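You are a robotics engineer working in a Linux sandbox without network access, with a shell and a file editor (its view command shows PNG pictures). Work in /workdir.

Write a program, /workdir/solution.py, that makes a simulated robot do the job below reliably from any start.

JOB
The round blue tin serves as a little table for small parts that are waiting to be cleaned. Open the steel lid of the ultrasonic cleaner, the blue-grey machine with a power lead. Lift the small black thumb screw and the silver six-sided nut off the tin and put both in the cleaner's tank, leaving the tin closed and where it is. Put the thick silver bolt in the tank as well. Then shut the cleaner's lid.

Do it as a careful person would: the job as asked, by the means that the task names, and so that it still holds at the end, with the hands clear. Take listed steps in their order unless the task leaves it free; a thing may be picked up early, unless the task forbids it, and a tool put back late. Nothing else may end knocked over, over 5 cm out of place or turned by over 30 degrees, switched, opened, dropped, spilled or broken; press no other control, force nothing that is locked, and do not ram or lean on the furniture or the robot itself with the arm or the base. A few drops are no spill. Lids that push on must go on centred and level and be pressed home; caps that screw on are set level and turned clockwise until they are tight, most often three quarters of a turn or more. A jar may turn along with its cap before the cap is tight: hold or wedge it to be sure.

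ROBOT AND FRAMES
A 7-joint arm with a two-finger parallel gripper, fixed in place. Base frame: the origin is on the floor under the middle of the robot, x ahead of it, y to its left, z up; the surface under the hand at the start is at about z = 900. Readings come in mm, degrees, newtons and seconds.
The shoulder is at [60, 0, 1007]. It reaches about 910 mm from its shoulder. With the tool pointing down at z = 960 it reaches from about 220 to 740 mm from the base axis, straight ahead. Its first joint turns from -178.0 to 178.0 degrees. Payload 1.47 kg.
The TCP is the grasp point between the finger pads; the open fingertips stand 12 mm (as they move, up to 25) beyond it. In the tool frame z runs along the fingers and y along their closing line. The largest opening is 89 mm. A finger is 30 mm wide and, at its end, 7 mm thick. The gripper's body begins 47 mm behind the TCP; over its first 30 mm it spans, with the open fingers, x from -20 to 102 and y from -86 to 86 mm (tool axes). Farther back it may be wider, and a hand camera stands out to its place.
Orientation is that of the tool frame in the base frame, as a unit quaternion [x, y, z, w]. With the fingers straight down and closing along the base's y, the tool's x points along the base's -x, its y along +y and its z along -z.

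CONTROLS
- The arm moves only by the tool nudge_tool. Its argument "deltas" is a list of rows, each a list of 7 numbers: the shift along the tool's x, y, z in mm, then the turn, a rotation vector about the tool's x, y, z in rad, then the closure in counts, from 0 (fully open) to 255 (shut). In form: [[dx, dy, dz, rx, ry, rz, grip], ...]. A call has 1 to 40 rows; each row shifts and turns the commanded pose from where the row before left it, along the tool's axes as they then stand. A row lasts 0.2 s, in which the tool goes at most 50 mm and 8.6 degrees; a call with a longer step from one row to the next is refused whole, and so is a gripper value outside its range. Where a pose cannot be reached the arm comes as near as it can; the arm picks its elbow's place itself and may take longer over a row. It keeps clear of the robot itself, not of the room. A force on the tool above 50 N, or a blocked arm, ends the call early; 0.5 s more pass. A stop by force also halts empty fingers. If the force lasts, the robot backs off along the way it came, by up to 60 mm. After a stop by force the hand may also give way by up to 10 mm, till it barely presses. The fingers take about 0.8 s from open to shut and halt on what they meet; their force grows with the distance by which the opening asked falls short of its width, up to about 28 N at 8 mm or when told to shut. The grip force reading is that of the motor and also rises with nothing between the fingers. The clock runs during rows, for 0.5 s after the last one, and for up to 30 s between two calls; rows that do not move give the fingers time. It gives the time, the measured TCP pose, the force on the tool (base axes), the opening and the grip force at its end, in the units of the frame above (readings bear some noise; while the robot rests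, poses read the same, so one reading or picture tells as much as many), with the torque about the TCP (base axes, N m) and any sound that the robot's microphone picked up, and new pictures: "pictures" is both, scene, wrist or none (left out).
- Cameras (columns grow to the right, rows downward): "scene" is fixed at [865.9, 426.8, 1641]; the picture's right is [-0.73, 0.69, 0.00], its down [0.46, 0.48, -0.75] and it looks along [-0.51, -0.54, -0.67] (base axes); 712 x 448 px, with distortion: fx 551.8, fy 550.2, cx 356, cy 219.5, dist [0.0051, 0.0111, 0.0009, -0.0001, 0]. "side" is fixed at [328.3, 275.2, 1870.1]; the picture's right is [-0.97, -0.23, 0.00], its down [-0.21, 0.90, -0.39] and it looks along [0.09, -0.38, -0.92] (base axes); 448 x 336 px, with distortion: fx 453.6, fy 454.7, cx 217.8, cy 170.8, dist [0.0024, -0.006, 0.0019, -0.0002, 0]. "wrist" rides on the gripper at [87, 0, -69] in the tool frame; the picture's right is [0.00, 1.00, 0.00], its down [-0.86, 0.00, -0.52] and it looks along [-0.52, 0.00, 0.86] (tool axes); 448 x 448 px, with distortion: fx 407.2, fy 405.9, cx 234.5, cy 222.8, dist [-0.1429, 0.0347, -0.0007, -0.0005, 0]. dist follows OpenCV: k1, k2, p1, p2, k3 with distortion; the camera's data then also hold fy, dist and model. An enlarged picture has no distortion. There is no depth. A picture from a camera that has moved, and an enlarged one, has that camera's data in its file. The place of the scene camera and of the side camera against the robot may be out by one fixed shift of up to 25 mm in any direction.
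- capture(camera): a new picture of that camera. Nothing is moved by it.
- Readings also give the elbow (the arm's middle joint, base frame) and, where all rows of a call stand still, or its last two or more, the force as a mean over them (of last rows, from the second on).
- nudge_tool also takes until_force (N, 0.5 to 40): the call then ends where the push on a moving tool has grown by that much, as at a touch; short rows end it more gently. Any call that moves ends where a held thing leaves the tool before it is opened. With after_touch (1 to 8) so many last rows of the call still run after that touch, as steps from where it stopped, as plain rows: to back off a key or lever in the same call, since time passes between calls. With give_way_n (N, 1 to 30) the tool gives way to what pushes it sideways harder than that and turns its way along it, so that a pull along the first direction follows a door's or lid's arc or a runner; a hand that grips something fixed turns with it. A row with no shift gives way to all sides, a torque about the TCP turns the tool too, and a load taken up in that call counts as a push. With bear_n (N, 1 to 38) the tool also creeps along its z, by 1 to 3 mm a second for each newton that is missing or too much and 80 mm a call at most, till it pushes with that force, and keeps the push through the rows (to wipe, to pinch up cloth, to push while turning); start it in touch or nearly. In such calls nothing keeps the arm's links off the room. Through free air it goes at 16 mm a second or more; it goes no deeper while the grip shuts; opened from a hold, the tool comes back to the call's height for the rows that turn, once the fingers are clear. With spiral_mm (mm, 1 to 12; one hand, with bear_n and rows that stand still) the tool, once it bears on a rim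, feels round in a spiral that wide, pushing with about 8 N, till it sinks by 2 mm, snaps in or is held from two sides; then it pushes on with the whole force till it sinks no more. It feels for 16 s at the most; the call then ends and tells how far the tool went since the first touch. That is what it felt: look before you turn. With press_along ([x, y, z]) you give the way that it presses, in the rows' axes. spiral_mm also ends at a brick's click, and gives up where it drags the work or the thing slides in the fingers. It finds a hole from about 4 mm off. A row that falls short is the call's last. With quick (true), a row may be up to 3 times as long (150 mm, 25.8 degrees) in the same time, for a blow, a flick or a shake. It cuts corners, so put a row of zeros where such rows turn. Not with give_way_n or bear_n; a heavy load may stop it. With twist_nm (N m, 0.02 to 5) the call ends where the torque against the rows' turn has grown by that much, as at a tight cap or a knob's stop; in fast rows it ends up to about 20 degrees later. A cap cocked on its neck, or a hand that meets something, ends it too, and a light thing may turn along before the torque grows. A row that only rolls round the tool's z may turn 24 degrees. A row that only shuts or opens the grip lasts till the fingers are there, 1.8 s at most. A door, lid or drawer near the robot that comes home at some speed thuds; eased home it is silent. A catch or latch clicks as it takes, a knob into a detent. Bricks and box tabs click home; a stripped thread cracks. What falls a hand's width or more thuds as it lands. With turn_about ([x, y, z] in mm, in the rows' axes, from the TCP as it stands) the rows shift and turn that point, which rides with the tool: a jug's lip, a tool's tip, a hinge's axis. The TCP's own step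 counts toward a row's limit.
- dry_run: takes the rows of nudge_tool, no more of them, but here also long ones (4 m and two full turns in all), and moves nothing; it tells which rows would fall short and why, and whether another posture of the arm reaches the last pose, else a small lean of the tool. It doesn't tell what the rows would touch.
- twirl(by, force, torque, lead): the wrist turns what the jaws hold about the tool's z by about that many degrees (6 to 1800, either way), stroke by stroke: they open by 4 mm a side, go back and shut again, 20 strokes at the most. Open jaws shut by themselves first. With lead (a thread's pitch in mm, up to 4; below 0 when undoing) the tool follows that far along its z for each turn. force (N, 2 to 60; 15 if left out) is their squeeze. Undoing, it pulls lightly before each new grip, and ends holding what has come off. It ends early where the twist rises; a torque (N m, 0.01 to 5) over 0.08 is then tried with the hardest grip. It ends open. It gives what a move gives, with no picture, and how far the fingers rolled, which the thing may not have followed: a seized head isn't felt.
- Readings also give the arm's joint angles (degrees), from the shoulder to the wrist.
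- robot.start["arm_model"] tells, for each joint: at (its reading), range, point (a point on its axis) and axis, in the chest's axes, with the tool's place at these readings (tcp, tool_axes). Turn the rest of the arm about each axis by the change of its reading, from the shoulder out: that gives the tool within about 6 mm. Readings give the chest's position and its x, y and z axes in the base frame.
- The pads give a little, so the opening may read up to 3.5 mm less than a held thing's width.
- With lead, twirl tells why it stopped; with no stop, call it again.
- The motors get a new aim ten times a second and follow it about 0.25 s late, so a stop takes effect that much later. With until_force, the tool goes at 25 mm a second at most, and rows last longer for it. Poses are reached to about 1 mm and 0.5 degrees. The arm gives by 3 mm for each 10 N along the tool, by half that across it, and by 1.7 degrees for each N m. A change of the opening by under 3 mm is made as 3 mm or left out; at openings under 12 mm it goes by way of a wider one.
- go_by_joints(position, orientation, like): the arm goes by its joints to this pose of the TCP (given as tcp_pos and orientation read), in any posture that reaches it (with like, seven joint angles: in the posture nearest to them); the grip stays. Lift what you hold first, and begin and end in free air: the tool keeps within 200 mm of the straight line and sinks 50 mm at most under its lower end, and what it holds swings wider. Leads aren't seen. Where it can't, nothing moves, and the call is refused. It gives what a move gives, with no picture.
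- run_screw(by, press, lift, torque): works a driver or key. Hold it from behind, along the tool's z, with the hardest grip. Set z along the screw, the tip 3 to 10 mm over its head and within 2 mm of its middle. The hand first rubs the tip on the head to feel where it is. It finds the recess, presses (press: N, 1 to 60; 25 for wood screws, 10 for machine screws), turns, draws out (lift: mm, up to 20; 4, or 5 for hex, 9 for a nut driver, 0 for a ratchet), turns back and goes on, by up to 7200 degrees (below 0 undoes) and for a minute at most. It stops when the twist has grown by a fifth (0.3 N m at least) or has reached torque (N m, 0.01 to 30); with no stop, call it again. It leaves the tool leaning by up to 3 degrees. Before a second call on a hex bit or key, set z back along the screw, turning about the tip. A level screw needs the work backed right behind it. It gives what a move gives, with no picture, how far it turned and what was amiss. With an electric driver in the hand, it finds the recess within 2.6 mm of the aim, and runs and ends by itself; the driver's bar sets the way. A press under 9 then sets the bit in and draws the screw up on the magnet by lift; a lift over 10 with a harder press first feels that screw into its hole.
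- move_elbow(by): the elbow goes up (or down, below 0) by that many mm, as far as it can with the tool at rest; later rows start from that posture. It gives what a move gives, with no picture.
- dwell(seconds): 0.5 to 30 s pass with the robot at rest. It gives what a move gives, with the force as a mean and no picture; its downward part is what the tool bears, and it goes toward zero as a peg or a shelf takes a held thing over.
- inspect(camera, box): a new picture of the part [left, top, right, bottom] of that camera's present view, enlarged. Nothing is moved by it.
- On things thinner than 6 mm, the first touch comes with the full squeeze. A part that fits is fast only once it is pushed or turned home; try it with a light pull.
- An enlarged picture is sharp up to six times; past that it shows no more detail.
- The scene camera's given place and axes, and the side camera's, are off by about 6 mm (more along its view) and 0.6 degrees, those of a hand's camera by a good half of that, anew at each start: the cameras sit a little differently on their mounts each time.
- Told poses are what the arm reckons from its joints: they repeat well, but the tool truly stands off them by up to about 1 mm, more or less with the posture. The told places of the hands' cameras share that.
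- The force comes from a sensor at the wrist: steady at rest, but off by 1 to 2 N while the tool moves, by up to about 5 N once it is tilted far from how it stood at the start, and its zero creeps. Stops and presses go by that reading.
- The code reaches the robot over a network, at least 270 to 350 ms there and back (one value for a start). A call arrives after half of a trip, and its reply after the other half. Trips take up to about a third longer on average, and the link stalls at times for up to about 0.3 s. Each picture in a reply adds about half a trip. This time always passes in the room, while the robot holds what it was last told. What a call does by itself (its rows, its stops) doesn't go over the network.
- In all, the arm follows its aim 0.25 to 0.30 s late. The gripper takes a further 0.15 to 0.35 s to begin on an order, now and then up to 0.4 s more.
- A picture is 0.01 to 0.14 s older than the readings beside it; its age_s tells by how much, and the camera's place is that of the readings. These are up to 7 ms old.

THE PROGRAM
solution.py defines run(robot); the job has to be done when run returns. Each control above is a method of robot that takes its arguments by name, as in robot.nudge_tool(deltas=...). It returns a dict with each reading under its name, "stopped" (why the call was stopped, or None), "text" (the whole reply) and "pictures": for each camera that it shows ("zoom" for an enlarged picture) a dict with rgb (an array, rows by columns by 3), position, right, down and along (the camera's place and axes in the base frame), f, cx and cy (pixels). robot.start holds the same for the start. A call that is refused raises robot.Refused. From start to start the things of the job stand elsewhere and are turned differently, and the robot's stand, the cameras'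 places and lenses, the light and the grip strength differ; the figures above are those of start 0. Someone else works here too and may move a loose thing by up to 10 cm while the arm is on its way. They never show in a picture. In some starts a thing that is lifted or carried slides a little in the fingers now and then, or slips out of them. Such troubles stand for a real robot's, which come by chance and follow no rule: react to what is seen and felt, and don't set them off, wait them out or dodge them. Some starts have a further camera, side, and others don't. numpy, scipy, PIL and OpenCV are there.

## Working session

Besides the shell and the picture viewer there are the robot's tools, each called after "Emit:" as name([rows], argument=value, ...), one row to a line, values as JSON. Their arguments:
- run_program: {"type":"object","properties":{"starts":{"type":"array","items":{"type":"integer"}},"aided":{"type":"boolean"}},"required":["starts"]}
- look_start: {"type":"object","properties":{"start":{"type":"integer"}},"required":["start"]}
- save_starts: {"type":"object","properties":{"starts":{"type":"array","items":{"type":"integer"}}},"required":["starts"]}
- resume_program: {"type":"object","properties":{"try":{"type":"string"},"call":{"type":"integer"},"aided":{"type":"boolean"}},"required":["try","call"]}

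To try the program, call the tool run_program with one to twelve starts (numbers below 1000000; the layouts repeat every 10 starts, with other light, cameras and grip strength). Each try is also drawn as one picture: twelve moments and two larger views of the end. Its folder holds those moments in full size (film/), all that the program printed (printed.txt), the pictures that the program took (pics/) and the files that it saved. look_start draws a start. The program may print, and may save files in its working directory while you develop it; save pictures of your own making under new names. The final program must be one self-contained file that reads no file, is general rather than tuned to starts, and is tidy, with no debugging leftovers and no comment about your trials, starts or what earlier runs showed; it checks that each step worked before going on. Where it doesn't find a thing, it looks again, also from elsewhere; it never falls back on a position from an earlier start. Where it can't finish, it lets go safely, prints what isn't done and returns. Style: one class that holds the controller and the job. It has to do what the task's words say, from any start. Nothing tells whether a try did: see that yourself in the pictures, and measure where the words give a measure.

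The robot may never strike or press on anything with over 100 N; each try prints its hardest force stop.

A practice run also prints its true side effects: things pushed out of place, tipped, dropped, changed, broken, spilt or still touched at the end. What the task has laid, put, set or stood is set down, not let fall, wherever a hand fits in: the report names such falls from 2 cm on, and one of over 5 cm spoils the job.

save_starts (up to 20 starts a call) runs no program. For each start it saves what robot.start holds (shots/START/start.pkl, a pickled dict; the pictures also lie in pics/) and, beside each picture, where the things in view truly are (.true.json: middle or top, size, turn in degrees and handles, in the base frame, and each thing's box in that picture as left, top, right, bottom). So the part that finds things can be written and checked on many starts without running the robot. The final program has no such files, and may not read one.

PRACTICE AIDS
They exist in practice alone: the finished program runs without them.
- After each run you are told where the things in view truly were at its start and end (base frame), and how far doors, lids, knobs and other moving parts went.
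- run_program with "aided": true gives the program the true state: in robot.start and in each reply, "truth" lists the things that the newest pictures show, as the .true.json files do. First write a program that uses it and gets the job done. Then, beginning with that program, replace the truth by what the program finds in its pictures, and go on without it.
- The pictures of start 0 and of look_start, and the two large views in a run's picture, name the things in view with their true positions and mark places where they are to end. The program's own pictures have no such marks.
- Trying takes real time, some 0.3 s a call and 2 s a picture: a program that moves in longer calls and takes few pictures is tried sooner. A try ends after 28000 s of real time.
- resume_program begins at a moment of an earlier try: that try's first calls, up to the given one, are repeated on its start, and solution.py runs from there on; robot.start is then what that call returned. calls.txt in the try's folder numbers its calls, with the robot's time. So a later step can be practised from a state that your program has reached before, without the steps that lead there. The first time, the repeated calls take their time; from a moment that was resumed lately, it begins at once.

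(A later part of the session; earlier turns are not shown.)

Emit:
run_program(starts=[18,0,1,2,3,4,7,9], aided=true)

```text
start 18: the program ran to its end; ended at 206 s after 89 calls; force stops 0; side effects: none; picture: runs/007_start18/film.png
truly, at the start (base frame, mm): cleaner lid middle [397.0, -163.0, 1030.0], turned to -0.0 degrees (shut 0.0, open 100.0); small thumb screw middle [554.0, -365.0, 936.0], turned 45.0 degrees; nut middle [580.0, -340.0, 927.0], turned 45.0 degrees; bolt middle [481.0, -248.0, 909.0], turned -133.0 degrees; paste wax tin middle [566.0, -354.0, 910.0], turned 45.0 degrees; nuts drawer middle [85.0, -375.0, 1027.0], slid to 0.0 (shut 0.0, open 85.0); shims drawer middle [85.0, -375.0, 982.0], slid to 0.0 (shut 0.0, open 85.0); washers drawer middle [32.0, -428.0, 1027.0], slid to 0.0 (shut 0.0, open 85.0); cleaner plug middle [165.0, -278.0, 952.0], turned 45.0 degrees; cleaner lead middle [266.0, -304.0, 914.0]; studs drawer middle [32.0, -428.0, 982.0], slid to 0.0 (shut 0.0, open 85.0); swivels drawer middle [85.0, -375.0, 937.0], slid to 0.0 (shut 0.0, open 85.0); nylon cleaning brush middle [262.0, -460.0, 908.0], turned 129.0 degrees; screws drawer middle [-21.0, -481.0, 1027.0], slid to 0.0 (shut 0.0, open 85.0); small parts cabinet middle [29.0, -425.0, 979.0], turned 45.0 degrees; jags drawer middle [32.0, -428.0, 937.0], slid to 0.0 (shut 0.0, open 85.0)
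truly, at the end (base frame, mm): cleaner lid middle [397.0, -163.0, 1030.0], turned to -0.0 degrees (shut 0.0, open 100.0); small thumb screw middle [395.0, -194.0, 974.0], turned 37.0 degrees; cleaner tank middle [396.0, -163.0, 992.0], turned 45.0 degrees; nut middle [441.0, -147.0, 965.0], turned 12.0 degrees; bolt middle [394.0, -154.0, 970.0], turned 134.0 degrees; paste wax tin middle [566.0, -354.0, 910.0], turned 45.0 degrees; cleaner start key middle [476.0, -184.0, 972.0], slid to -0.0 (shut 0.0, open 3.0); cleaner lead middle [266.0, -304.0, 914.0]; cleaner plug middle [165.0, -278.0, 952.0], turned 45.0 degrees; wax tin lid middle [566.0, -354.0, 919.0], turned 45.0 degrees; nuts drawer middle [85.0, -375.0, 1027.0], slid to 0.0 (shut 0.0, open 85.0)
truly, parts that move: cleaner lid turns from 0 (shut) to 100 (open) degrees: -0 at the start, -0 to 99.5 on the way, -0 at the end; nuts drawer slides from 0 (shut) to 85 (open) mm: 0 at the start, 0 to 0 on the way, 0 at the end; shims drawer slides from 0 (shut) to 85 (open) mm: 0 at the start, 0 to 0 on the way, 0 at the end; washers drawer slides from 0 (shut) to 85 (open) mm: 0 at the start, 0 to 0 on the way, 0 at the end; studs drawer slides from 0 (shut) to 85 (open) mm: 0 at the start, 0 to 0 on the way, 0 at the end; swivels drawer slides from 0 (shut) to 85 (open) mm: 0 at the start, 0 to 0 on the way, 0 at the end; screws drawer slides from 0 (shut) to 85 (open) mm: 0 at the start, 0 to 0 on the way, 0 at the end; jags drawer slides from 0 (shut) to 85 (open) mm: 0 at the start, 0 to 0 on the way, 0 at the end
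lid 98.0 99.5
lid 0.0 -0.0

start 0: the program ran to its end; ended at 199 s after 89 calls; force stops 0; side effects: none; picture: runs/007_start0/film.png
truly, at the start (base frame, mm): cleaner lid middle [396.0, 65.0, 1030.0], turned to -0.0 degrees (shut 0.0, open 100.0); small thumb screw middle [650.0, 34.0, 936.0], turned 90.0 degrees; nut middle [650.0, 70.0, 927.0], turned 90.0 degrees; bolt middle [709.0, -32.0, 909.0], turned 89.0 degrees; paste wax tin middle [650.0, 50.0, 910.0], turned 90.0 degrees; cleaner start key middle [467.0, 107.0, 972.0], slid to -0.0 (shut 0.0, open 3.0); cleaner plug middle [313.0, -180.0, 952.0], turned 90.0 degrees; cleaner lead middle [404.0, -127.0, 914.0]; nuts drawer middle [325.0, -305.0, 1027.0], slid to 0.0 (shut 0.0, open 85.0); shims drawer middle [325.0, -305.0, 982.0], slid to 0.0 (shut 0.0, open 85.0); wax tin lid middle [650.0, 50.0, 919.0], turned 90.0 degrees; nylon cleaning brush middle [510.0, -240.0, 908.0], turned 174.0 degrees; swivels drawer middle [325.0, -305.0, 937.0], slid to 0.0 (shut 0.0, open 85.0); washers drawer middle [325.0, -380.0, 1027.0], slid to 0.0 (shut 0.0, open 85.0)
truly, at the end (base frame, mm): cleaner lid middle [396.0, 65.0, 1030.0], turned to -0.0 degrees (shut 0.0, open 100.0); small thumb screw middle [416.0, 40.0, 974.0], turned 89.0 degrees; cleaner tank middle [395.0, 65.0, 992.0], turned 90.0 degrees; nut middle [415.0, 107.0, 965.0], turned 60.0 degrees; bolt middle [396.0, 72.0, 970.0], turned 179.0 degrees; paste wax tin middle [650.0, 50.0, 910.0], turned 90.0 degrees; cleaner start key middle [467.0, 107.0, 972.0], slid to -0.0 (shut 0.0, open 3.0); cleaner lead middle [404.0, -127.0, 914.0]; cleaner plug middle [313.0, -180.0, 952.0], turned 90.0 degrees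; wax tin lid middle [650.0, 50.0, 919.0], turned 90.0 degrees; nuts drawer middle [325.0, -305.0, 1027.0], slid to 0.0 (shut 0.0, open 85.0)
truly, parts that move: cleaner lid turns from 0 (shut) to 100 (open) degrees: -0 at the start, -0 to 99.3 on the way, -0 at the end; cleaner start key slides from 0 (shut) to 3 (open) mm: -0 at the start, -0 to -0 on the way, -0 at the end; nuts drawer slides from 0 (shut) to 85 (open) mm: 0 at the start, 0 to 0 on the way, 0 at the end; shims drawer slides from 0 (shut) to 85 (open) mm: 0 at the start, 0 to 0 on the way, 0 at the end; swivels drawer slides from 0 (shut) to 85 (open) mm: 0 at the start, 0 to 0 on the way, 0 at the end; washers drawer slides from 0 (shut) to 85 (open) mm: 0 at the start, 0 to 0 on the way, 0 at the end; studs drawer slides from 0 (shut) to 85 (open) mm: 0 at the start, 0 to 0 on the way, 0 at the end; kitchen scale tare button slides from 0 (shut) to 2 (open) mm: -0 at the start, -0 to -0 on the way, -0 at the end
lid 97.0 99.3
lid 0.0 -0.0

start 1: the program ran to its end; ended at 196 s after 89 calls; force stops 0; side effects: none; picture: runs/007_start1/film.png
truly, at the start (base frame, mm): cleaner lid middle [199.0, 432.0, 1030.0], turned to -0.0 degrees (shut 0.0, open 100.0); small thumb screw middle [400.0, 590.0, 936.0], turned 135.0 degrees; nut middle [375.0, 615.0, 927.0], turned 135.0 degrees; bolt middle [496.0, 385.0, 909.0], turned -12.0 degrees; paste wax tin middle [389.0, 601.0, 910.0], turned 135.0 degrees; cleaner plug middle [313.0, 200.0, 952.0], turned 135.0 degrees; nuts drawer middle [410.0, 120.0, 1027.0], slid to 0.0 (shut 0.0, open 85.0); cleaner start key middle [219.0, 512.0, 972.0], slid to -0.0 (shut 0.0, open 3.0); cleaner lead middle [340.0, 301.0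, 914.0]; shims drawer middle [410.0, 120.0, 982.0], slid to 0.0 (shut 0.0, open 85.0); washers drawer middle [463.0, 67.0, 1027.0], slid to 0.0 (shut 0.0, open 85.0); swivels drawer middle [410.0, 120.0, 937.0], slid to 0.0 (shut 0.0, open 85.0); studs drawer middle [463.0, 67.0, 982.0], slid to 0.0 (shut 0.0, open 85.0); nylon cleaning brush middle [495.0, 297.0, 908.0], turned -141.0 degrees
truly, at the end (base frame, mm): cleaner lid middle [199.0, 432.0, 1030.0], turned to -0.0 degrees (shut 0.0, open 100.0); small thumb screw middle [228.0, 429.0, 974.0], turned 116.0 degrees; cleaner tank middle [198.0, 431.0, 992.0], turned 135.0 degrees; nut middle [173.0, 466.0, 965.0], turned 111.0 degrees; bolt middle [191.0, 441.0, 970.0], turned 44.0 degrees; paste wax tin middle [389.0, 601.0, 910.0], turned 135.0 degrees; cleaner start key middle [219.0, 512.0, 972.0], slid to -0.0 (shut 0.0, open 3.0); cleaner lead middle [340.0, 301.0, 914.0]; cleaner plug middle [313.0, 200.0, 952.0], turned 135.0 degrees; wax tin lid middle [389.0, 601.0, 919.0], turned 135.0 degrees; nuts drawer middle [410.0, 120.0, 1027.0], slid to 0.0 (shut 0.0, open 85.0)
truly, parts that move: cleaner lid turns from 0 (shut) to 100 (open) degrees: -0 at the start, -0 to 98.8 on the way, -0 at the end; nuts drawer slides from 0 (shut) to 85 (open) mm: 0 at the start, 0 to 0 on the way, 0 at the end; cleaner start key slides from 0 (shut) to 3 (open) mm: -0 at the start, -0 to -0 on the way, -0 at the end; shims drawer slides from 0 (shut) to 85 (open) mm: 0 at the start, 0 to 0 on the way, 0 at the end; washers drawer slides from 0 (shut) to 85 (open) mm: 0 at the start, 0 to 0 on the way, 0 at the end; swivels drawer slides from 0 (shut) to 85 (open) mm: 0 at the start, 0 to 0 on the way, 0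 at the end; studs drawer slides from 0 (shut) to 85 (open) mm: 0 at the start, 0 to 0 on the way, 0 at the end; kitchen scale tare button slides from 0 (shut) to 2 (open) mm: -0 at the start, -0 to -0 on the way, -0 at the end
lid 97.0 98.8
lid 0.0 -0.0

start 2: the program ran to its end; ended at 191 s after 89 calls; force stops 0; side effects: none; picture: runs/007_start2/film.png
truly, at the start (base frame, mm): cleaner lid middle [199.0, 432.0, 1030.0], turned to -0.0 degrees (shut 0.0, open 100.0); small thumb screw middle [400.0, 590.0, 936.0], turned 135.0 degrees; nut middle [375.0, 615.0, 927.0], turned 135.0 degrees; bolt middle [316.0, 554.0, 909.0], turned 27.0 degrees; paste wax tin middle [389.0, 601.0, 910.0], turned 135.0 degrees; cleaner start key middle [219.0, 512.0, 972.0], slid to -0.0 (shut 0.0, open 3.0); cleaner plug middle [313.0, 200.0, 952.0], turned 135.0 degrees
truly, at the end (base frame, mm): cleaner lid middle [199.0, 432.0, 1030.0], turned to -0.0 degrees (shut 0.0, open 100.0); small thumb screw middle [230.0, 429.0, 974.0], turned 117.0 degrees; cleaner tank middle [198.0, 431.0, 992.0], turned 135.0 degrees; nut middle [178.0, 470.0, 965.0], turned 106.0 degrees; bolt middle [194.0, 435.0, 970.0], turned 44.0 degrees; paste wax tin middle [389.0, 601.0, 910.0], turned 135.0 degrees; cleaner start key middle [219.0, 512.0, 972.0], slid to -0.0 (shut 0.0, open 3.0); cleaner lead middle [340.0, 301.0, 914.0]; cleaner plug middle [313.0, 200.0, 952.0], turned 135.0 degrees; wax tin lid middle [389.0, 601.0, 919.0], turned 135.0 degrees; nuts drawer middle [410.0, 120.0, 1027.0], slid to 0.0 (shut 0.0, open 85.0)
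truly, parts that move: cleaner lid turns from 0 (shut) to 100 (open) degrees: -0 at the start, -0 to 99.2 on the way, -0 at the end; cleaner start key slides from 0 (shut) to 3 (open) mm: -0 at the start, -0 to -0 on the way, -0 at the end; nuts drawer slides from 0 (shut) to 85 (open) mm: 0 at the start, 0 to 0 on the way, 0 at the end; shims drawer slides from 0 (shut) to 85 (open) mm: 0 at the start, 0 to 0 on the way, 0 at the end; swivels drawer slides from 0 (shut) to 85 (open) mm: 0 at the start, 0 to 0 on the way, 0 at the end; washers drawer slides from 0 (shut) to 85 (open) mm: 0 at the start, 0 to 0 on the way, 0 at the end; studs drawer slides from 0 (shut) to 85 (open) mm: 0 at the start, 0 to 0 on the way, 0 at the end; kitchen scale tare button slides from 0 (shut) to 2 (open) mm: -0 at the start, -0 to -0 on the way, -0 at the end
lid 97.0 99.2
lid 0.0 -0.0

start 3: the program ran to its end; ended at 204 s after 89 calls; force stops 0; side effects: none; picture: runs/007_start3/film.png
truly, at the start (base frame, mm): cleaner lid middle [269.0, 361.0, 1030.0], turned to -0.0 degrees (shut 0.0, open 100.0); small thumb screw middle [471.0, 519.0, 936.0], turned 135.0 degrees; nut middle [445.0, 544.0, 927.0], turned 135.0 degrees; bolt middle [393.0, 593.0, 909.0], turned -11.0 degrees; paste wax tin middle [460.0, 530.0, 910.0], turned 135.0 degrees
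truly, at the end (base frame, mm): cleaner lid middle [269.0, 361.0, 1030.0], turned to -0.0 degrees (shut 0.0, open 100.0); small thumb screw middle [301.0, 359.0, 974.0], turned 130.0 degrees; cleaner tank middle [269.0, 361.0, 992.0], turned 135.0 degrees; nut middle [245.0, 398.0, 965.0], turned 106.0 degrees; bolt middle [265.0, 365.0, 970.0], turned 44.0 degrees; paste wax tin middle [460.0, 530.0, 910.0], turned 135.0 degrees; cleaner start key middle [290.0, 441.0, 972.0], slid to -0.0 (shut 0.0, open 3.0); cleaner lead middle [411.0, 231.0, 914.0]; cleaner plug middle [384.0, 129.0, 952.0], turned 135.0 degrees; wax tin lid middle [460.0, 530.0, 919.0], turned 135.0 degrees; nuts drawer middle [481.0, 49.0, 1027.0], slid to 0.0 (shut 0.0, open 85.0)
truly, parts that move: cleaner lid turns from 0 (shut) to 100 (open) degrees: -0 at the start, -0 to 99 on the way, -0 at the end; nuts drawer slides from 0 (shut) to 85 (open) mm: 0 at the start, 0 to 0 on the way, 0 at the end; cleaner start key slides from 0 (shut) to 3 (open) mm: -0 at the start, -0 to -0 on the way, -0 at the end; shims drawer slides from 0 (shut) to 85 (open) mm: 0 at the start, 0 to 0 on the way, 0 at the end; swivels drawer slides from 0 (shut) to 85 (open) mm: 0 at the start, 0 to 0 on the way, 0 at the end; washers drawer slides from 0 (shut) to 85 (open) mm: 0 at the start, 0 to 0 on the way, 0 at the end; studs drawer slides from 0 (shut) to 85 (open) mm: 0 at the start, 0 to 0 on the way, 0 at the end; kitchen scale tare button slides from 0 (shut) to 2 (open) mm: -0 at the start, -0 to -0 on the way, -0 at the end
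lid 97.0 99.0
lid 0.0 -0.0

start 4: the program ran to its end; ended at 276 s after 142 calls; force stops 0; side effects: spare screw was dropped, not set down; bolt was let fall 10 cm into its place; picture: runs/007_start4/film.png
truly, at the start (base frame, mm): cleaner lid middle [396.0, 165.0, 1030.0], turned to -0.0 degrees (shut 0.0, open 100.0); small thumb screw middle [650.0, 135.0, 936.0], turned 90.0 degrees; nut middle [650.0, 170.0, 927.0], turned 90.0 degrees; bolt middle [736.0, -4.0, 909.0], turned 166.0 degrees; paste wax tin middle [650.0, 150.0, 910.0], turned 90.0 degrees; nuts drawer middle [325.0, -205.0, 1027.0], slid to 0.0 (shut 0.0, open 85.0); shims drawer middle [325.0, -205.0, 982.0], slid to 0.0 (shut 0.0, open 85.0); studs drawer middle [325.0, -280.0, 982.0], slid to 0.0 (shut 0.0, open 85.0); small parts cabinet middle [321.0, -280.0, 979.0], turned 90.0 degrees; swivels drawer middle [325.0, -205.0, 937.0], slid to 0.0 (shut 0.0, open 85.0); cleaner plug middle [313.0, -80.0, 952.0], turned 90.0 degrees; jags drawer middle [325.0, -280.0, 937.0], slid to 0.0 (shut 0.0, open 85.0); cleaner lead middle [403.0, -27.0, 914.0]; nylon cleaning brush middle [510.0, -140.0, 908.0], turned 174.0 degrees; kitchen scale middle [515.0, -290.0, 909.0], turned 90.0 degrees; kitchen scale tare button middle [601.0, -235.0, 919.0], slid to -0.0 (shut 0.0, open 2.0)
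truly, at the end (base frame, mm): cleaner lid middle [318.0, 165.0, 1097.0], turned to 98.3 degrees (shut 0.0, open 100.0); small thumb screw middle [379.0, 145.0, 974.0], turned 115.0 degrees; cleaner tank middle [395.0, 165.0, 992.0], turned 90.0 degrees; nut middle [416.0, 207.0, 965.0], turned 59.0 degrees; bolt middle [580.0, -6.0, 906.0], turned -11.0 degrees; paste wax tin middle [650.0, 150.0, 910.0], turned 90.0 degrees; cleaner start key middle [466.0, 207.0, 972.0], slid to -0.0 (shut 0.0, open 3.0); cleaner plug middle [313.0, -80.0, 952.0], turned 90.0 degrees; cleaner lead middle [403.0, -27.0, 914.0]; nuts drawer middle [325.0, -205.0, 1027.0], slid to 0.0 (shut 0.0, open 85.0); shims drawer middle [325.0, -205.0, 982.0], slid to 0.0 (shut 0.0, open 85.0); wax tin lid middle [650.0, 150.0, 919.0], turned 90.0 degrees; swivels drawer middle [325.0, -205.0, 937.0], slid to 0.0 (shut 0.0, open 85.0)
truly, parts that move: cleaner lid turns from 0 (shut) to 100 (open) degrees: -0 at the start, -0 to 99.2 on the way, 98.3 at the end; nuts drawer slides from 0 (shut) to 85 (open) mm: 0 at the start, 0 to 0 on the way, 0 at the end; shims drawer slides from 0 (shut) to 85 (open) mm: 0 at the start, 0 to 0 on the way, 0 at the end; studs drawer slides from 0 (shut) to 85 (open) mm: 0 at the start, 0 to 0 on the way, 0 at the end; swivels drawer slides from 0 (shut) to 85 (open) mm: 0 at the start, 0 to 0 on the way, 0 at the end; jags drawer slides from 0 (shut) to 85 (open) mm: 0 at the start, 0 to 0 on the way, 0 at the end; kitchen scale tare button slides from 0 (shut) to 2 (open) mm: -0 at the start, -0 to -0 on the way, -0 at the end; cleaner start key slides from 0 (shut) to 3 (open) mm: -0 at the start, -0 to -0 on the way, -0 at the end
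lid 97.0 99.1
Stopped: the bolt did not get into the tank. Not done: put the bolt in the tank, shut the lid.

start 7: the program ran to its end; ended at 200 s after 90 calls; force stops 0; side effects: none; picture: runs/007_start7/film.png
truly, at the start (base frame, mm): cleaner lid middle [199.0, 432.0, 1030.0], turned to -0.0 degrees (shut 0.0, open 100.0); small thumb screw middle [400.0, 590.0, 936.0], turned 135.0 degrees; nut middle [375.0, 615.0, 927.0], turned 135.0 degrees; bolt middle [496.0, 410.0, 909.0], turned -35.0 degrees; paste wax tin middle [389.0, 601.0, 910.0], turned 135.0 degrees; cleaner start key middle [219.0, 512.0, 972.0], slid to -0.0 (shut 0.0, open 3.0); cleaner plug middle [313.0, 200.0, 952.0], turned 135.0 degrees
truly, at the end (base frame, mm): cleaner lid middle [199.0, 432.0, 1030.0], turned to -0.0 degrees (shut 0.0, open 100.0); small thumb screw middle [228.0, 429.0, 974.0], turned 117.0 degrees; cleaner tank middle [198.0, 431.0, 992.0], turned 135.0 degrees; nut middle [176.0, 469.0, 965.0], turned 106.0 degrees; bolt middle [190.0, 440.0, 970.0], turned 44.0 degrees; paste wax tin middle [389.0, 601.0, 910.0], turned 135.0 degrees; cleaner start key middle [219.0, 512.0, 972.0], slid to -0.0 (shut 0.0, open 3.0); cleaner lead middle [340.0, 301.0, 914.0]; cleaner plug middle [313.0, 200.0, 952.0], turned 135.0 degrees; wax tin lid middle [389.0, 601.0, 919.0], turned 135.0 degrees; nuts drawer middle [410.0, 120.0, 1027.0], slid to 0.0 (shut 0.0, open 85.0)
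truly, parts that move: cleaner lid turns from 0 (shut) to 100 (open) degrees: -0 at the start, -0 to 100 on the way, -0 at the end; cleaner start key slides from 0 (shut) to 3 (open) mm: -0 at the start, -0 to -0 on the way, -0 at the end; nuts drawer slides from 0 (shut) to 85 (open) mm: 0 at the start, 0 to 0 on the way, 0 at the end; shims drawer slides from 0 (shut) to 85 (open) mm: 0 at the start, 0 to 0 on the way, 0 at the end; swivels drawer slides from 0 (shut) to 85 (open) mm: 0 at the start, 0 to 0 on the way, 0 at the end; washers drawer slides from 0 (shut) to 85 (open) mm: 0 at the start, 0 to 0 on the way, 0 at the end; studs drawer slides from 0 (shut) to 85 (open) mm: 0 at the start, 0 to 0 on the way, 0 at the end; kitchen scale tare button slides from 0 (shut) to 2 (open) mm: -0 at the start, -0 to -0 on the way, -0 at the end
lid 98.0 100.0
lid 0.0 -0.0

start 9: the program ran to its end; ended at 291 s after 137 calls; force stops 0; side effects: none; picture: runs/007_start9/film.png
truly, at the start (base frame, mm): cleaner lid middle [396.0, 65.0, 1030.0], turned to -0.0 degrees (shut 0.0, open 100.0); small thumb screw middle [650.0, 35.0, 936.0], turned 90.0 degrees; nut middle [650.0, 70.0, 927.0], turned 90.0 degrees; bolt middle [550.0, -84.0, 909.0], turned 47.0 degrees; paste wax tin middle [650.0, 50.0, 910.0], turned 90.0 degrees; cleaner start key middle [466.0, 107.0, 972.0], slid to -0.0 (shut 0.0, open 3.0)
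truly, at the end (base frame, mm): cleaner lid middle [316.0, 65.0, 1097.0], turned to 99.6 degrees (shut 0.0, open 100.0); small thumb screw middle [417.0, 42.0, 974.0], turned 90.0 degrees; cleaner tank middle [395.0, 65.0, 992.0], turned 90.0 degrees; nut middle [416.0, 106.0, 965.0], turned 60.0 degrees; bolt middle [553.0, -81.0, 907.0], turned 54.0 degrees; paste wax tin middle [650.0, 50.0, 910.0], turned 90.0 degrees; cleaner start key middle [466.0, 107.0, 972.0], slid to -0.0 (shut 0.0, open 3.0); cleaner plug middle [313.0, -180.0, 952.0], turned 90.0 degrees; cleaner lead middle [403.0, -127.0, 914.0]; nuts drawer middle [325.0, -305.0, 1027.0], slid to 0.0 (shut 0.0, open 85.0); wax tin lid middle [650.0, 50.0, 919.0], turned 90.0 degrees; shims drawer middle [325.0, -305.0, 982.0], slid to 0.0 (shut 0.0, open 85.0)
truly, parts that move: cleaner lid turns from 0 (shut) to 100 (open) degrees: -0 at the start, -0 to 99.6 on the way, 99.6 at the end; cleaner start key slides from 0 (shut) to 3 (open) mm: -0 at the start, -0 to -0 on the way, -0 at the end; nuts drawer slides from 0 (shut) to 85 (open) mm: 0 at the start, 0 to 0 on the way, 0 at the end; shims drawer slides from 0 (shut) to 85 (open) mm: 0 at the start, 0 to 0 on the way, 0 at the end; swivels drawer slides from 0 (shut) to 85 (open) mm: 0 at the start, 0 to 0 on the way, 0 at the end; washers drawer slides from 0 (shut) to 85 (open) mm: 0 at the start, 0 to 0 on the way, 0 at the end; studs drawer slides from 0 (shut) to 85 (open) mm: 0 at the start, 0 to 0 on the way, 0 at the end; kitchen scale tare button slides from 0 (shut) to 2 (open) mm: -0 at the start, -0 to -0 on the way, -0 at the end
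lid 98.0 99.6
Stopped: the bolt did not get into the tank. Not done: put the bolt in the tank, shut the lid.
```

```bash
cd /workdir && cat dev/head.py dev/motion.py
```

```text
"""Put the thumb screw, the nut and the bolt into the ultrasonic cleaner and shut its lid.

Lengths are in mm, angles in degrees and forces in N; places are in the base frame.
The cleaner's own frame sits in the middle of the lid's hinge: x towards the knob, y along the hinge, z up.
"""
from itertools import product
from types import SimpleNamespace

import cv2
import numpy as np
from scipy import ndimage
from scipy.optimize import least_squares
from scipy.spatial.transform import Rotation

UP = np.array([0.0, 0.0, 1.0])
BENCH_Z = 900.0

# The cleaner, in its own frame.
HINGE_HEIGHT = 130.0
BODY_BOX = ((-3, -100, -130), (133, 100, -3))
KEY_BOX = ((133, 28, -72), (147, 56, -44))        # the start key, with room round it
LID_BOX = ((0, -94, -3), (129, 94, 3))
KNOB_BOX = ((95, -13, 0), (121, 13, 28))
LID_OUTLINE = (6.5, 128.0, 93.0, 2.0)             # back, front, half width, top
KNOB = np.array([108.0, 0.0, 21.0])               # middle of the knob's head
KNOB_RADIUS, KNOB_THICKNESS = 12.0, 12.0
TANK_FLOOR = np.array([67.0, 0.0, -69.0])         # its middle
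TANK_HALF = np.array([42.0, 75.0])
LID_OPEN = 98.0

TIN_RADIUS, TIN_HEIGHT = 37.0, 23.0
SCREW, NUT, BOLT = "thumb screw", "nut", "bolt"
GRIP_WIDTH = {SCREW: 16.0, NUT: 16.0, BOLT: 10.0}

# The hand, in the tool frame.
FULL_OPENING = 88.7
FINGER_REACH = 25.0                               # nearly shut fingertips, beyond the TCP
LIFT_OFF = 1.0                                    # fingertips above the support while they shut
SHUT = 0.0


def unit(v):
    return np.asarray(v, float) / np.linalg.norm(v)


def turn(axis, angle):
    return Rotation.from_rotvec(unit(axis) * np.radians(angle)).as_matrix()


def level(angle):
    """The level unit vector at this bearing."""
    return np.array([np.cos(np.radians(angle)), np.sin(np.radians(angle)), 0.0])


def bearing(v):
    return np.degrees(np.arctan2(v[1], v[0]))


def wrap(angle, period=360.0):
    return (angle + period / 2) % period - period / 2


def attitude(heading, lean=0.0, towards=None):
    """Tool axes: fingers down, camera side at `heading`, then the tips swung out by `lean` to `towards`."""
    side = level(heading)
    upright = np.column_stack([side, np.cross(side, UP), -UP])
    return turn(np.cross(level(heading if towards is None else towards), UP), lean) @ upright


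def box_distance(points, box):
    """Signed distance of points from a box given by two corners."""
    beyond = np.maximum(np.array(box[0]) - points, points - np.array(box[1]))
    return np.linalg.norm(np.maximum(beyond, 0), axis=1) + np.minimum(beyond.max(axis=1), 0)


class CleanerJob:
    """Drives the arm, reads the cameras and does the job step by step."""

    def __init__(self, robot):
        self.robot = robot
        self.reading = robot.start
        self.opening_asked = FULL_OPENING
        self.bench_z = BENCH_Z
        self.hinge = self.cleaner_axes = self.heading = None
        self.lid_angle = 0.0
        self.tin = None
        self.mount_error = np.zeros(6)
        self.tank_view = None
        self.tank_content = np.zeros((0, 3))
        self.measure_arm(robot.start["arm_model"], np.array(robot.start["chest position"]))
        wrist = robot.start["pictures"]["wrist"]
        self.camera_offset = self.axes.T @ (wrist["position"] - self.tcp)

    # ------------------------------------------------------------------ arm model and clearance

    def measure_arm(self, model, chest):
        """Take the link sizes from the robot's own description."""
        point, axis = np.array(model["point"]), np.array(model["axis"])
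        self.shoulder = chest + point[1]
        self.upper_arm = np.linalg.norm(point[3] - point[1])
        self.forearm = np.linalg.norm(point[4] - point[3])
        self.forearm_bend = np.degrees(np.arccos(unit(point[4] - point[3]) @ unit(axis[4])))
        hand = np.array(model["tcp"]) - point[5]
        self.hand_length = hand @ axis[6]
        self.wrist_offset = np.linalg.norm(hand - self.hand_length * axis[6])

    def azimuth(self, place):
        return bearing(place - self.shoulder)

    def arm_shape(self, place, axes):
        """Spheres round the arm with its elbow up, and the reach that is left to spare."""
        z = axes[:, 2]
        knee = place - self.hand_length * z
        along = level(self.azimuth(knee))
        for _ in range(3):
            wrist = knee - self.wrist_offset * unit(along - (along @ z) * z)
            span = np.linalg.norm(wrist - self.shoulder)
            right = unit(np.cross(wrist - self.shoulder, UP))
            cosine = (self.upper_arm ** 2 + span ** 2 - self.forearm ** 2) / (2 * self.upper_arm * span)
            rise = turn(right, np.degrees(np.arccos(np.clip(cosine, -1, 1))))
            elbow = self.shoulder + self.upper_arm * rise @ unit(wrist - self.shoulder)
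            along = turn(right, -self.forearm_bend) @ unit(wrist - elbow)
        spheres = [self.shoulder + f * (elbow - self.shoulder) for f in (0.5, 0.75)]
        spheres += [elbow + side * right for side in (0, 40, 80)]
        spheres += [wrist - back * along + side * right for back in range(0, 281, 40) for side in (0, 60)]
        spheres += [knee, knee + 45 * z]
        return np.array(spheres), self.upper_arm + self.forearm - span

    @staticmethod
    def hand_outline(opening):
        """Points on the outside of the fingers, the gripper's body and the camera, in the tool frame."""
        z = np.arange(FINGER_REACH, -170, -12.0)
        stages = [-170, -135, -90, -62, -36, -10, FINGER_REACH]
        half = opening / 2
        back = np.interp(z, stages, [-42, -57, -57, -27, -18, -15, -15])
        front = np.interp(z, stages, [42, 40, 33, 27, 18, 15, 15])
        width = np.interp(z, stages, [55, 52, 55, 56 + half / 2, half + 33, half + 12, half + 7])
        rings = [np.column_stack([back + f * (front - back), s * width, z])
                 for f, s in product((0, 0.5, 1), (-1, -0.5, 0, 0.5, 1))]
        return np.vstack(rings + [list(product((70, 90, 108), (-16, 16), (-50, -75, -95)))])

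    def clearance(self, place, axes, opening):
        """Least distance of hand and arm from the cleaner; negative if they meet it or cannot reach."""
        spheres, spare = self.arm_shape(place, axes)
        if spare < 12:
            return spare - 100
        if self.hinge is None:
            return np.inf
        hand = place + self.hand_outline(opening) @ axes.T
        radius = np.r_[np.zeros(len(hand)), np.full(len(spheres), 55.0)]
        local = (np.vstack([hand, spheres]) - self.hinge) @ self.cleaner_axes
        on_lid = local @ turn([0, -1, 0], self.lid_angle)
        gaps = [box_distance(local, BODY_BOX), box_distance(local, KEY_BOX),
                box_distance(on_lid, LID_BOX), box_distance(on_lid, KNOB_BOX)]
        return (np.min(gaps, axis=0) - radius).min()

    def on_cleaner(self, local, lid_angle=0.0):
        """Base-frame place of points given in the cleaner's frame, swung with the lid by `lid_angle`."""
        return self.hinge + np.asarray(local, float) @ (self.cleaner_axes @ turn([0, -1, 0], lid_angle)).T

    # ------------------------------------------------------------------ moving

    @property
    def tcp(self):
        return np.array(self.reading["tcp_pos"], float)

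    @property
    def axes(self):
        return Rotation.from_quat(self.reading["orientation"]).as_matrix()

    @staticmethod
    def closure(opening):
        """Gripper counts for an opening."""
        return float(np.interp(opening, [0.0, 11.9, 36.8, 71.9, FULL_OPENING], [255, 220, 150, 50, 0]))

    def follow(self, poses, **options):
        """Send one row for each (place, axes). True if nothing stopped the move."""
        place, axes, rows = self.tcp, self.axes, []
        for next_place, next_axes in poses:
            spin = Rotation.from_matrix(axes.T @ next_axes).as_rotvec()
            rows.append([*(axes.T @ (next_place - place)).tolist(), *spin.tolist(), self.closure(self.opening_asked)])
            place, axes = next_place, next_axes
        for first in range(0, len(rows), 40):
            self.reading = self.robot.nudge_tool(deltas=rows[first:first + 40], **options)
            if self.reading["stopped"]:
                return False
        return True

    def between(self, start, end, share):
        """The pose part way between two; the camera side swings round by the front, off the wrist's stops."""
        parts = []
        for place, axes in (start, end):
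            swing = np.cross(-UP, axes[:, 2])
            tilt = swing / np.sinc(np.arcsin(np.linalg.norm(swing)) / np.pi)
            heading = bearing(Rotation.from_rotvec(-tilt).apply(axes[:, 0]))
            parts.append(np.r_[place, tilt, wrap(heading - self.azimuth(place))])
        mix = parts[0] + share * (parts[1] - parts[0])
        return mix[:3], Rotation.from_rotvec(mix[3:6]).as_matrix() @ attitude(self.azimuth(mix[:3]) + mix[6])

    def line(self, start, end, step):
        """Poses along a straight line, at most `step` and a row's turn apart."""
        marks = [self.between(start, end, share) for share in np.linspace(0, 1, 5)]
        spin = 4 * max(Rotation.from_matrix(a[1].T @ b[1]).magnitude() for a, b in zip(marks, marks[1:]))
        count = int(max(np.linalg.norm(end[0] - start[0]) / step, np.degrees(spin) / 6.5)) + 1
        return [self.between(start, end, (i + 1) / count) for i in range(count)]

    def go_straight(self, place, axes=None, step=25.0, **options):
        end = (place, self.axes if axes is None else axes)
        return self.follow(self.line((self.tcp, self.axes), end, step), **options)

    def route(self, place, axes):
        """The lowest way to a pose that keeps hand and arm well clear of the cleaner, or None."""
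        start, end = (self.tcp, self.axes), (place, axes)
        opening = max(self.opening_asked, self.reading["opening"])
        room = min(self.clearance(*start, opening), self.clearance(*end, opening)) - 2
        for margin, height, shares in product((min(room, 30), min(room, 5)), (0, 210, 260, 310, 360),
                                              ((0, 1), (0.3, 1), (0, 0.7), (0.3, 0.7))):
            vias = [self.between(start, end, share) for share in shares]
            vias = [(np.r_[p[:2], max(p[2], self.bench_z + height)], a) for p, a in vias]
            stops = [start, *vias, end]
            poses = [pose for a, b in zip(stops, stops[1:]) for pose in self.line(a, b, 30.0)]
            if all(self.clearance(*pose, opening) >= margin for pose in poses):
                return poses
        return None

    def travel(self, place, axes):
        """Go to a pose through free air. True if the tool arrived."""
        poses = self.route(place, axes)
        return poses is not None and self.follow(poses) and np.linalg.norm(self.tcp - place) < 8

    def unwind(self, place, axes):
        """Go by the joints to a pose above the work, with the elbow up and the wrist far from its stops."""
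        azimuth = self.azimuth(place)
        like = [azimuth, 0, 0, 80, 0, 90, wrap(azimuth - bearing(axes[:, 0]))]
        self.reading = self.robot.go_by_joints(position=place.tolist(), like=[float(a) for a in like],
                                               orientation=Rotation.from_matrix(axes).as_quat().tolist())

    def set_jaws(self, opening):
        """Open or shut the fingers and return the opening that they reach."""
        self.opening_asked = opening
        self.reading = self.robot.nudge_tool(deltas=[[0.0] * 6 + [self.closure(opening)]] * 2)
        return self.reading["opening"]

    def feel_down(self, place, axes, early, late):
        """Lower the tool until it touches, which is due between `early` above `place` and `late` below it.

        Returns how far above `place` the touch came, or None if there was none.
        """
        free = (self.go_straight(place + early * UP, axes, step=5.0, until_force=5)
                and self.go_straight(place - late * UP, axes, step=1.5, until_force=3))
        return None if free else self.tcp[2] - place[2]

    def rise(self, height):
        return self.go_straight(self.tcp + height * UP, step=12.0)

    def view_pose(self, target, distances, headings=(0, 30, -30, 60, -60, 90, -90)):
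        """A pose with the wrist camera straight above `target`: the first one that is clear and within reach."""
        for distance, offset, lean in product(distances, headings, (22, 32, 15)):
            axes = attitude(self.azimuth(target) + offset, lean)
            place = target + distance * UP - axes @ self.camera_offset
            if self.clearance(place, axes, FULL_OPENING) > 25:
                return place, axes
        return None

    def move_over(self, target, distances, **options):
        pose = self.view_pose(target, distances, **options)
        self.opening_asked = FULL_OPENING
        return pose is not None and self.travel(*pose)
```

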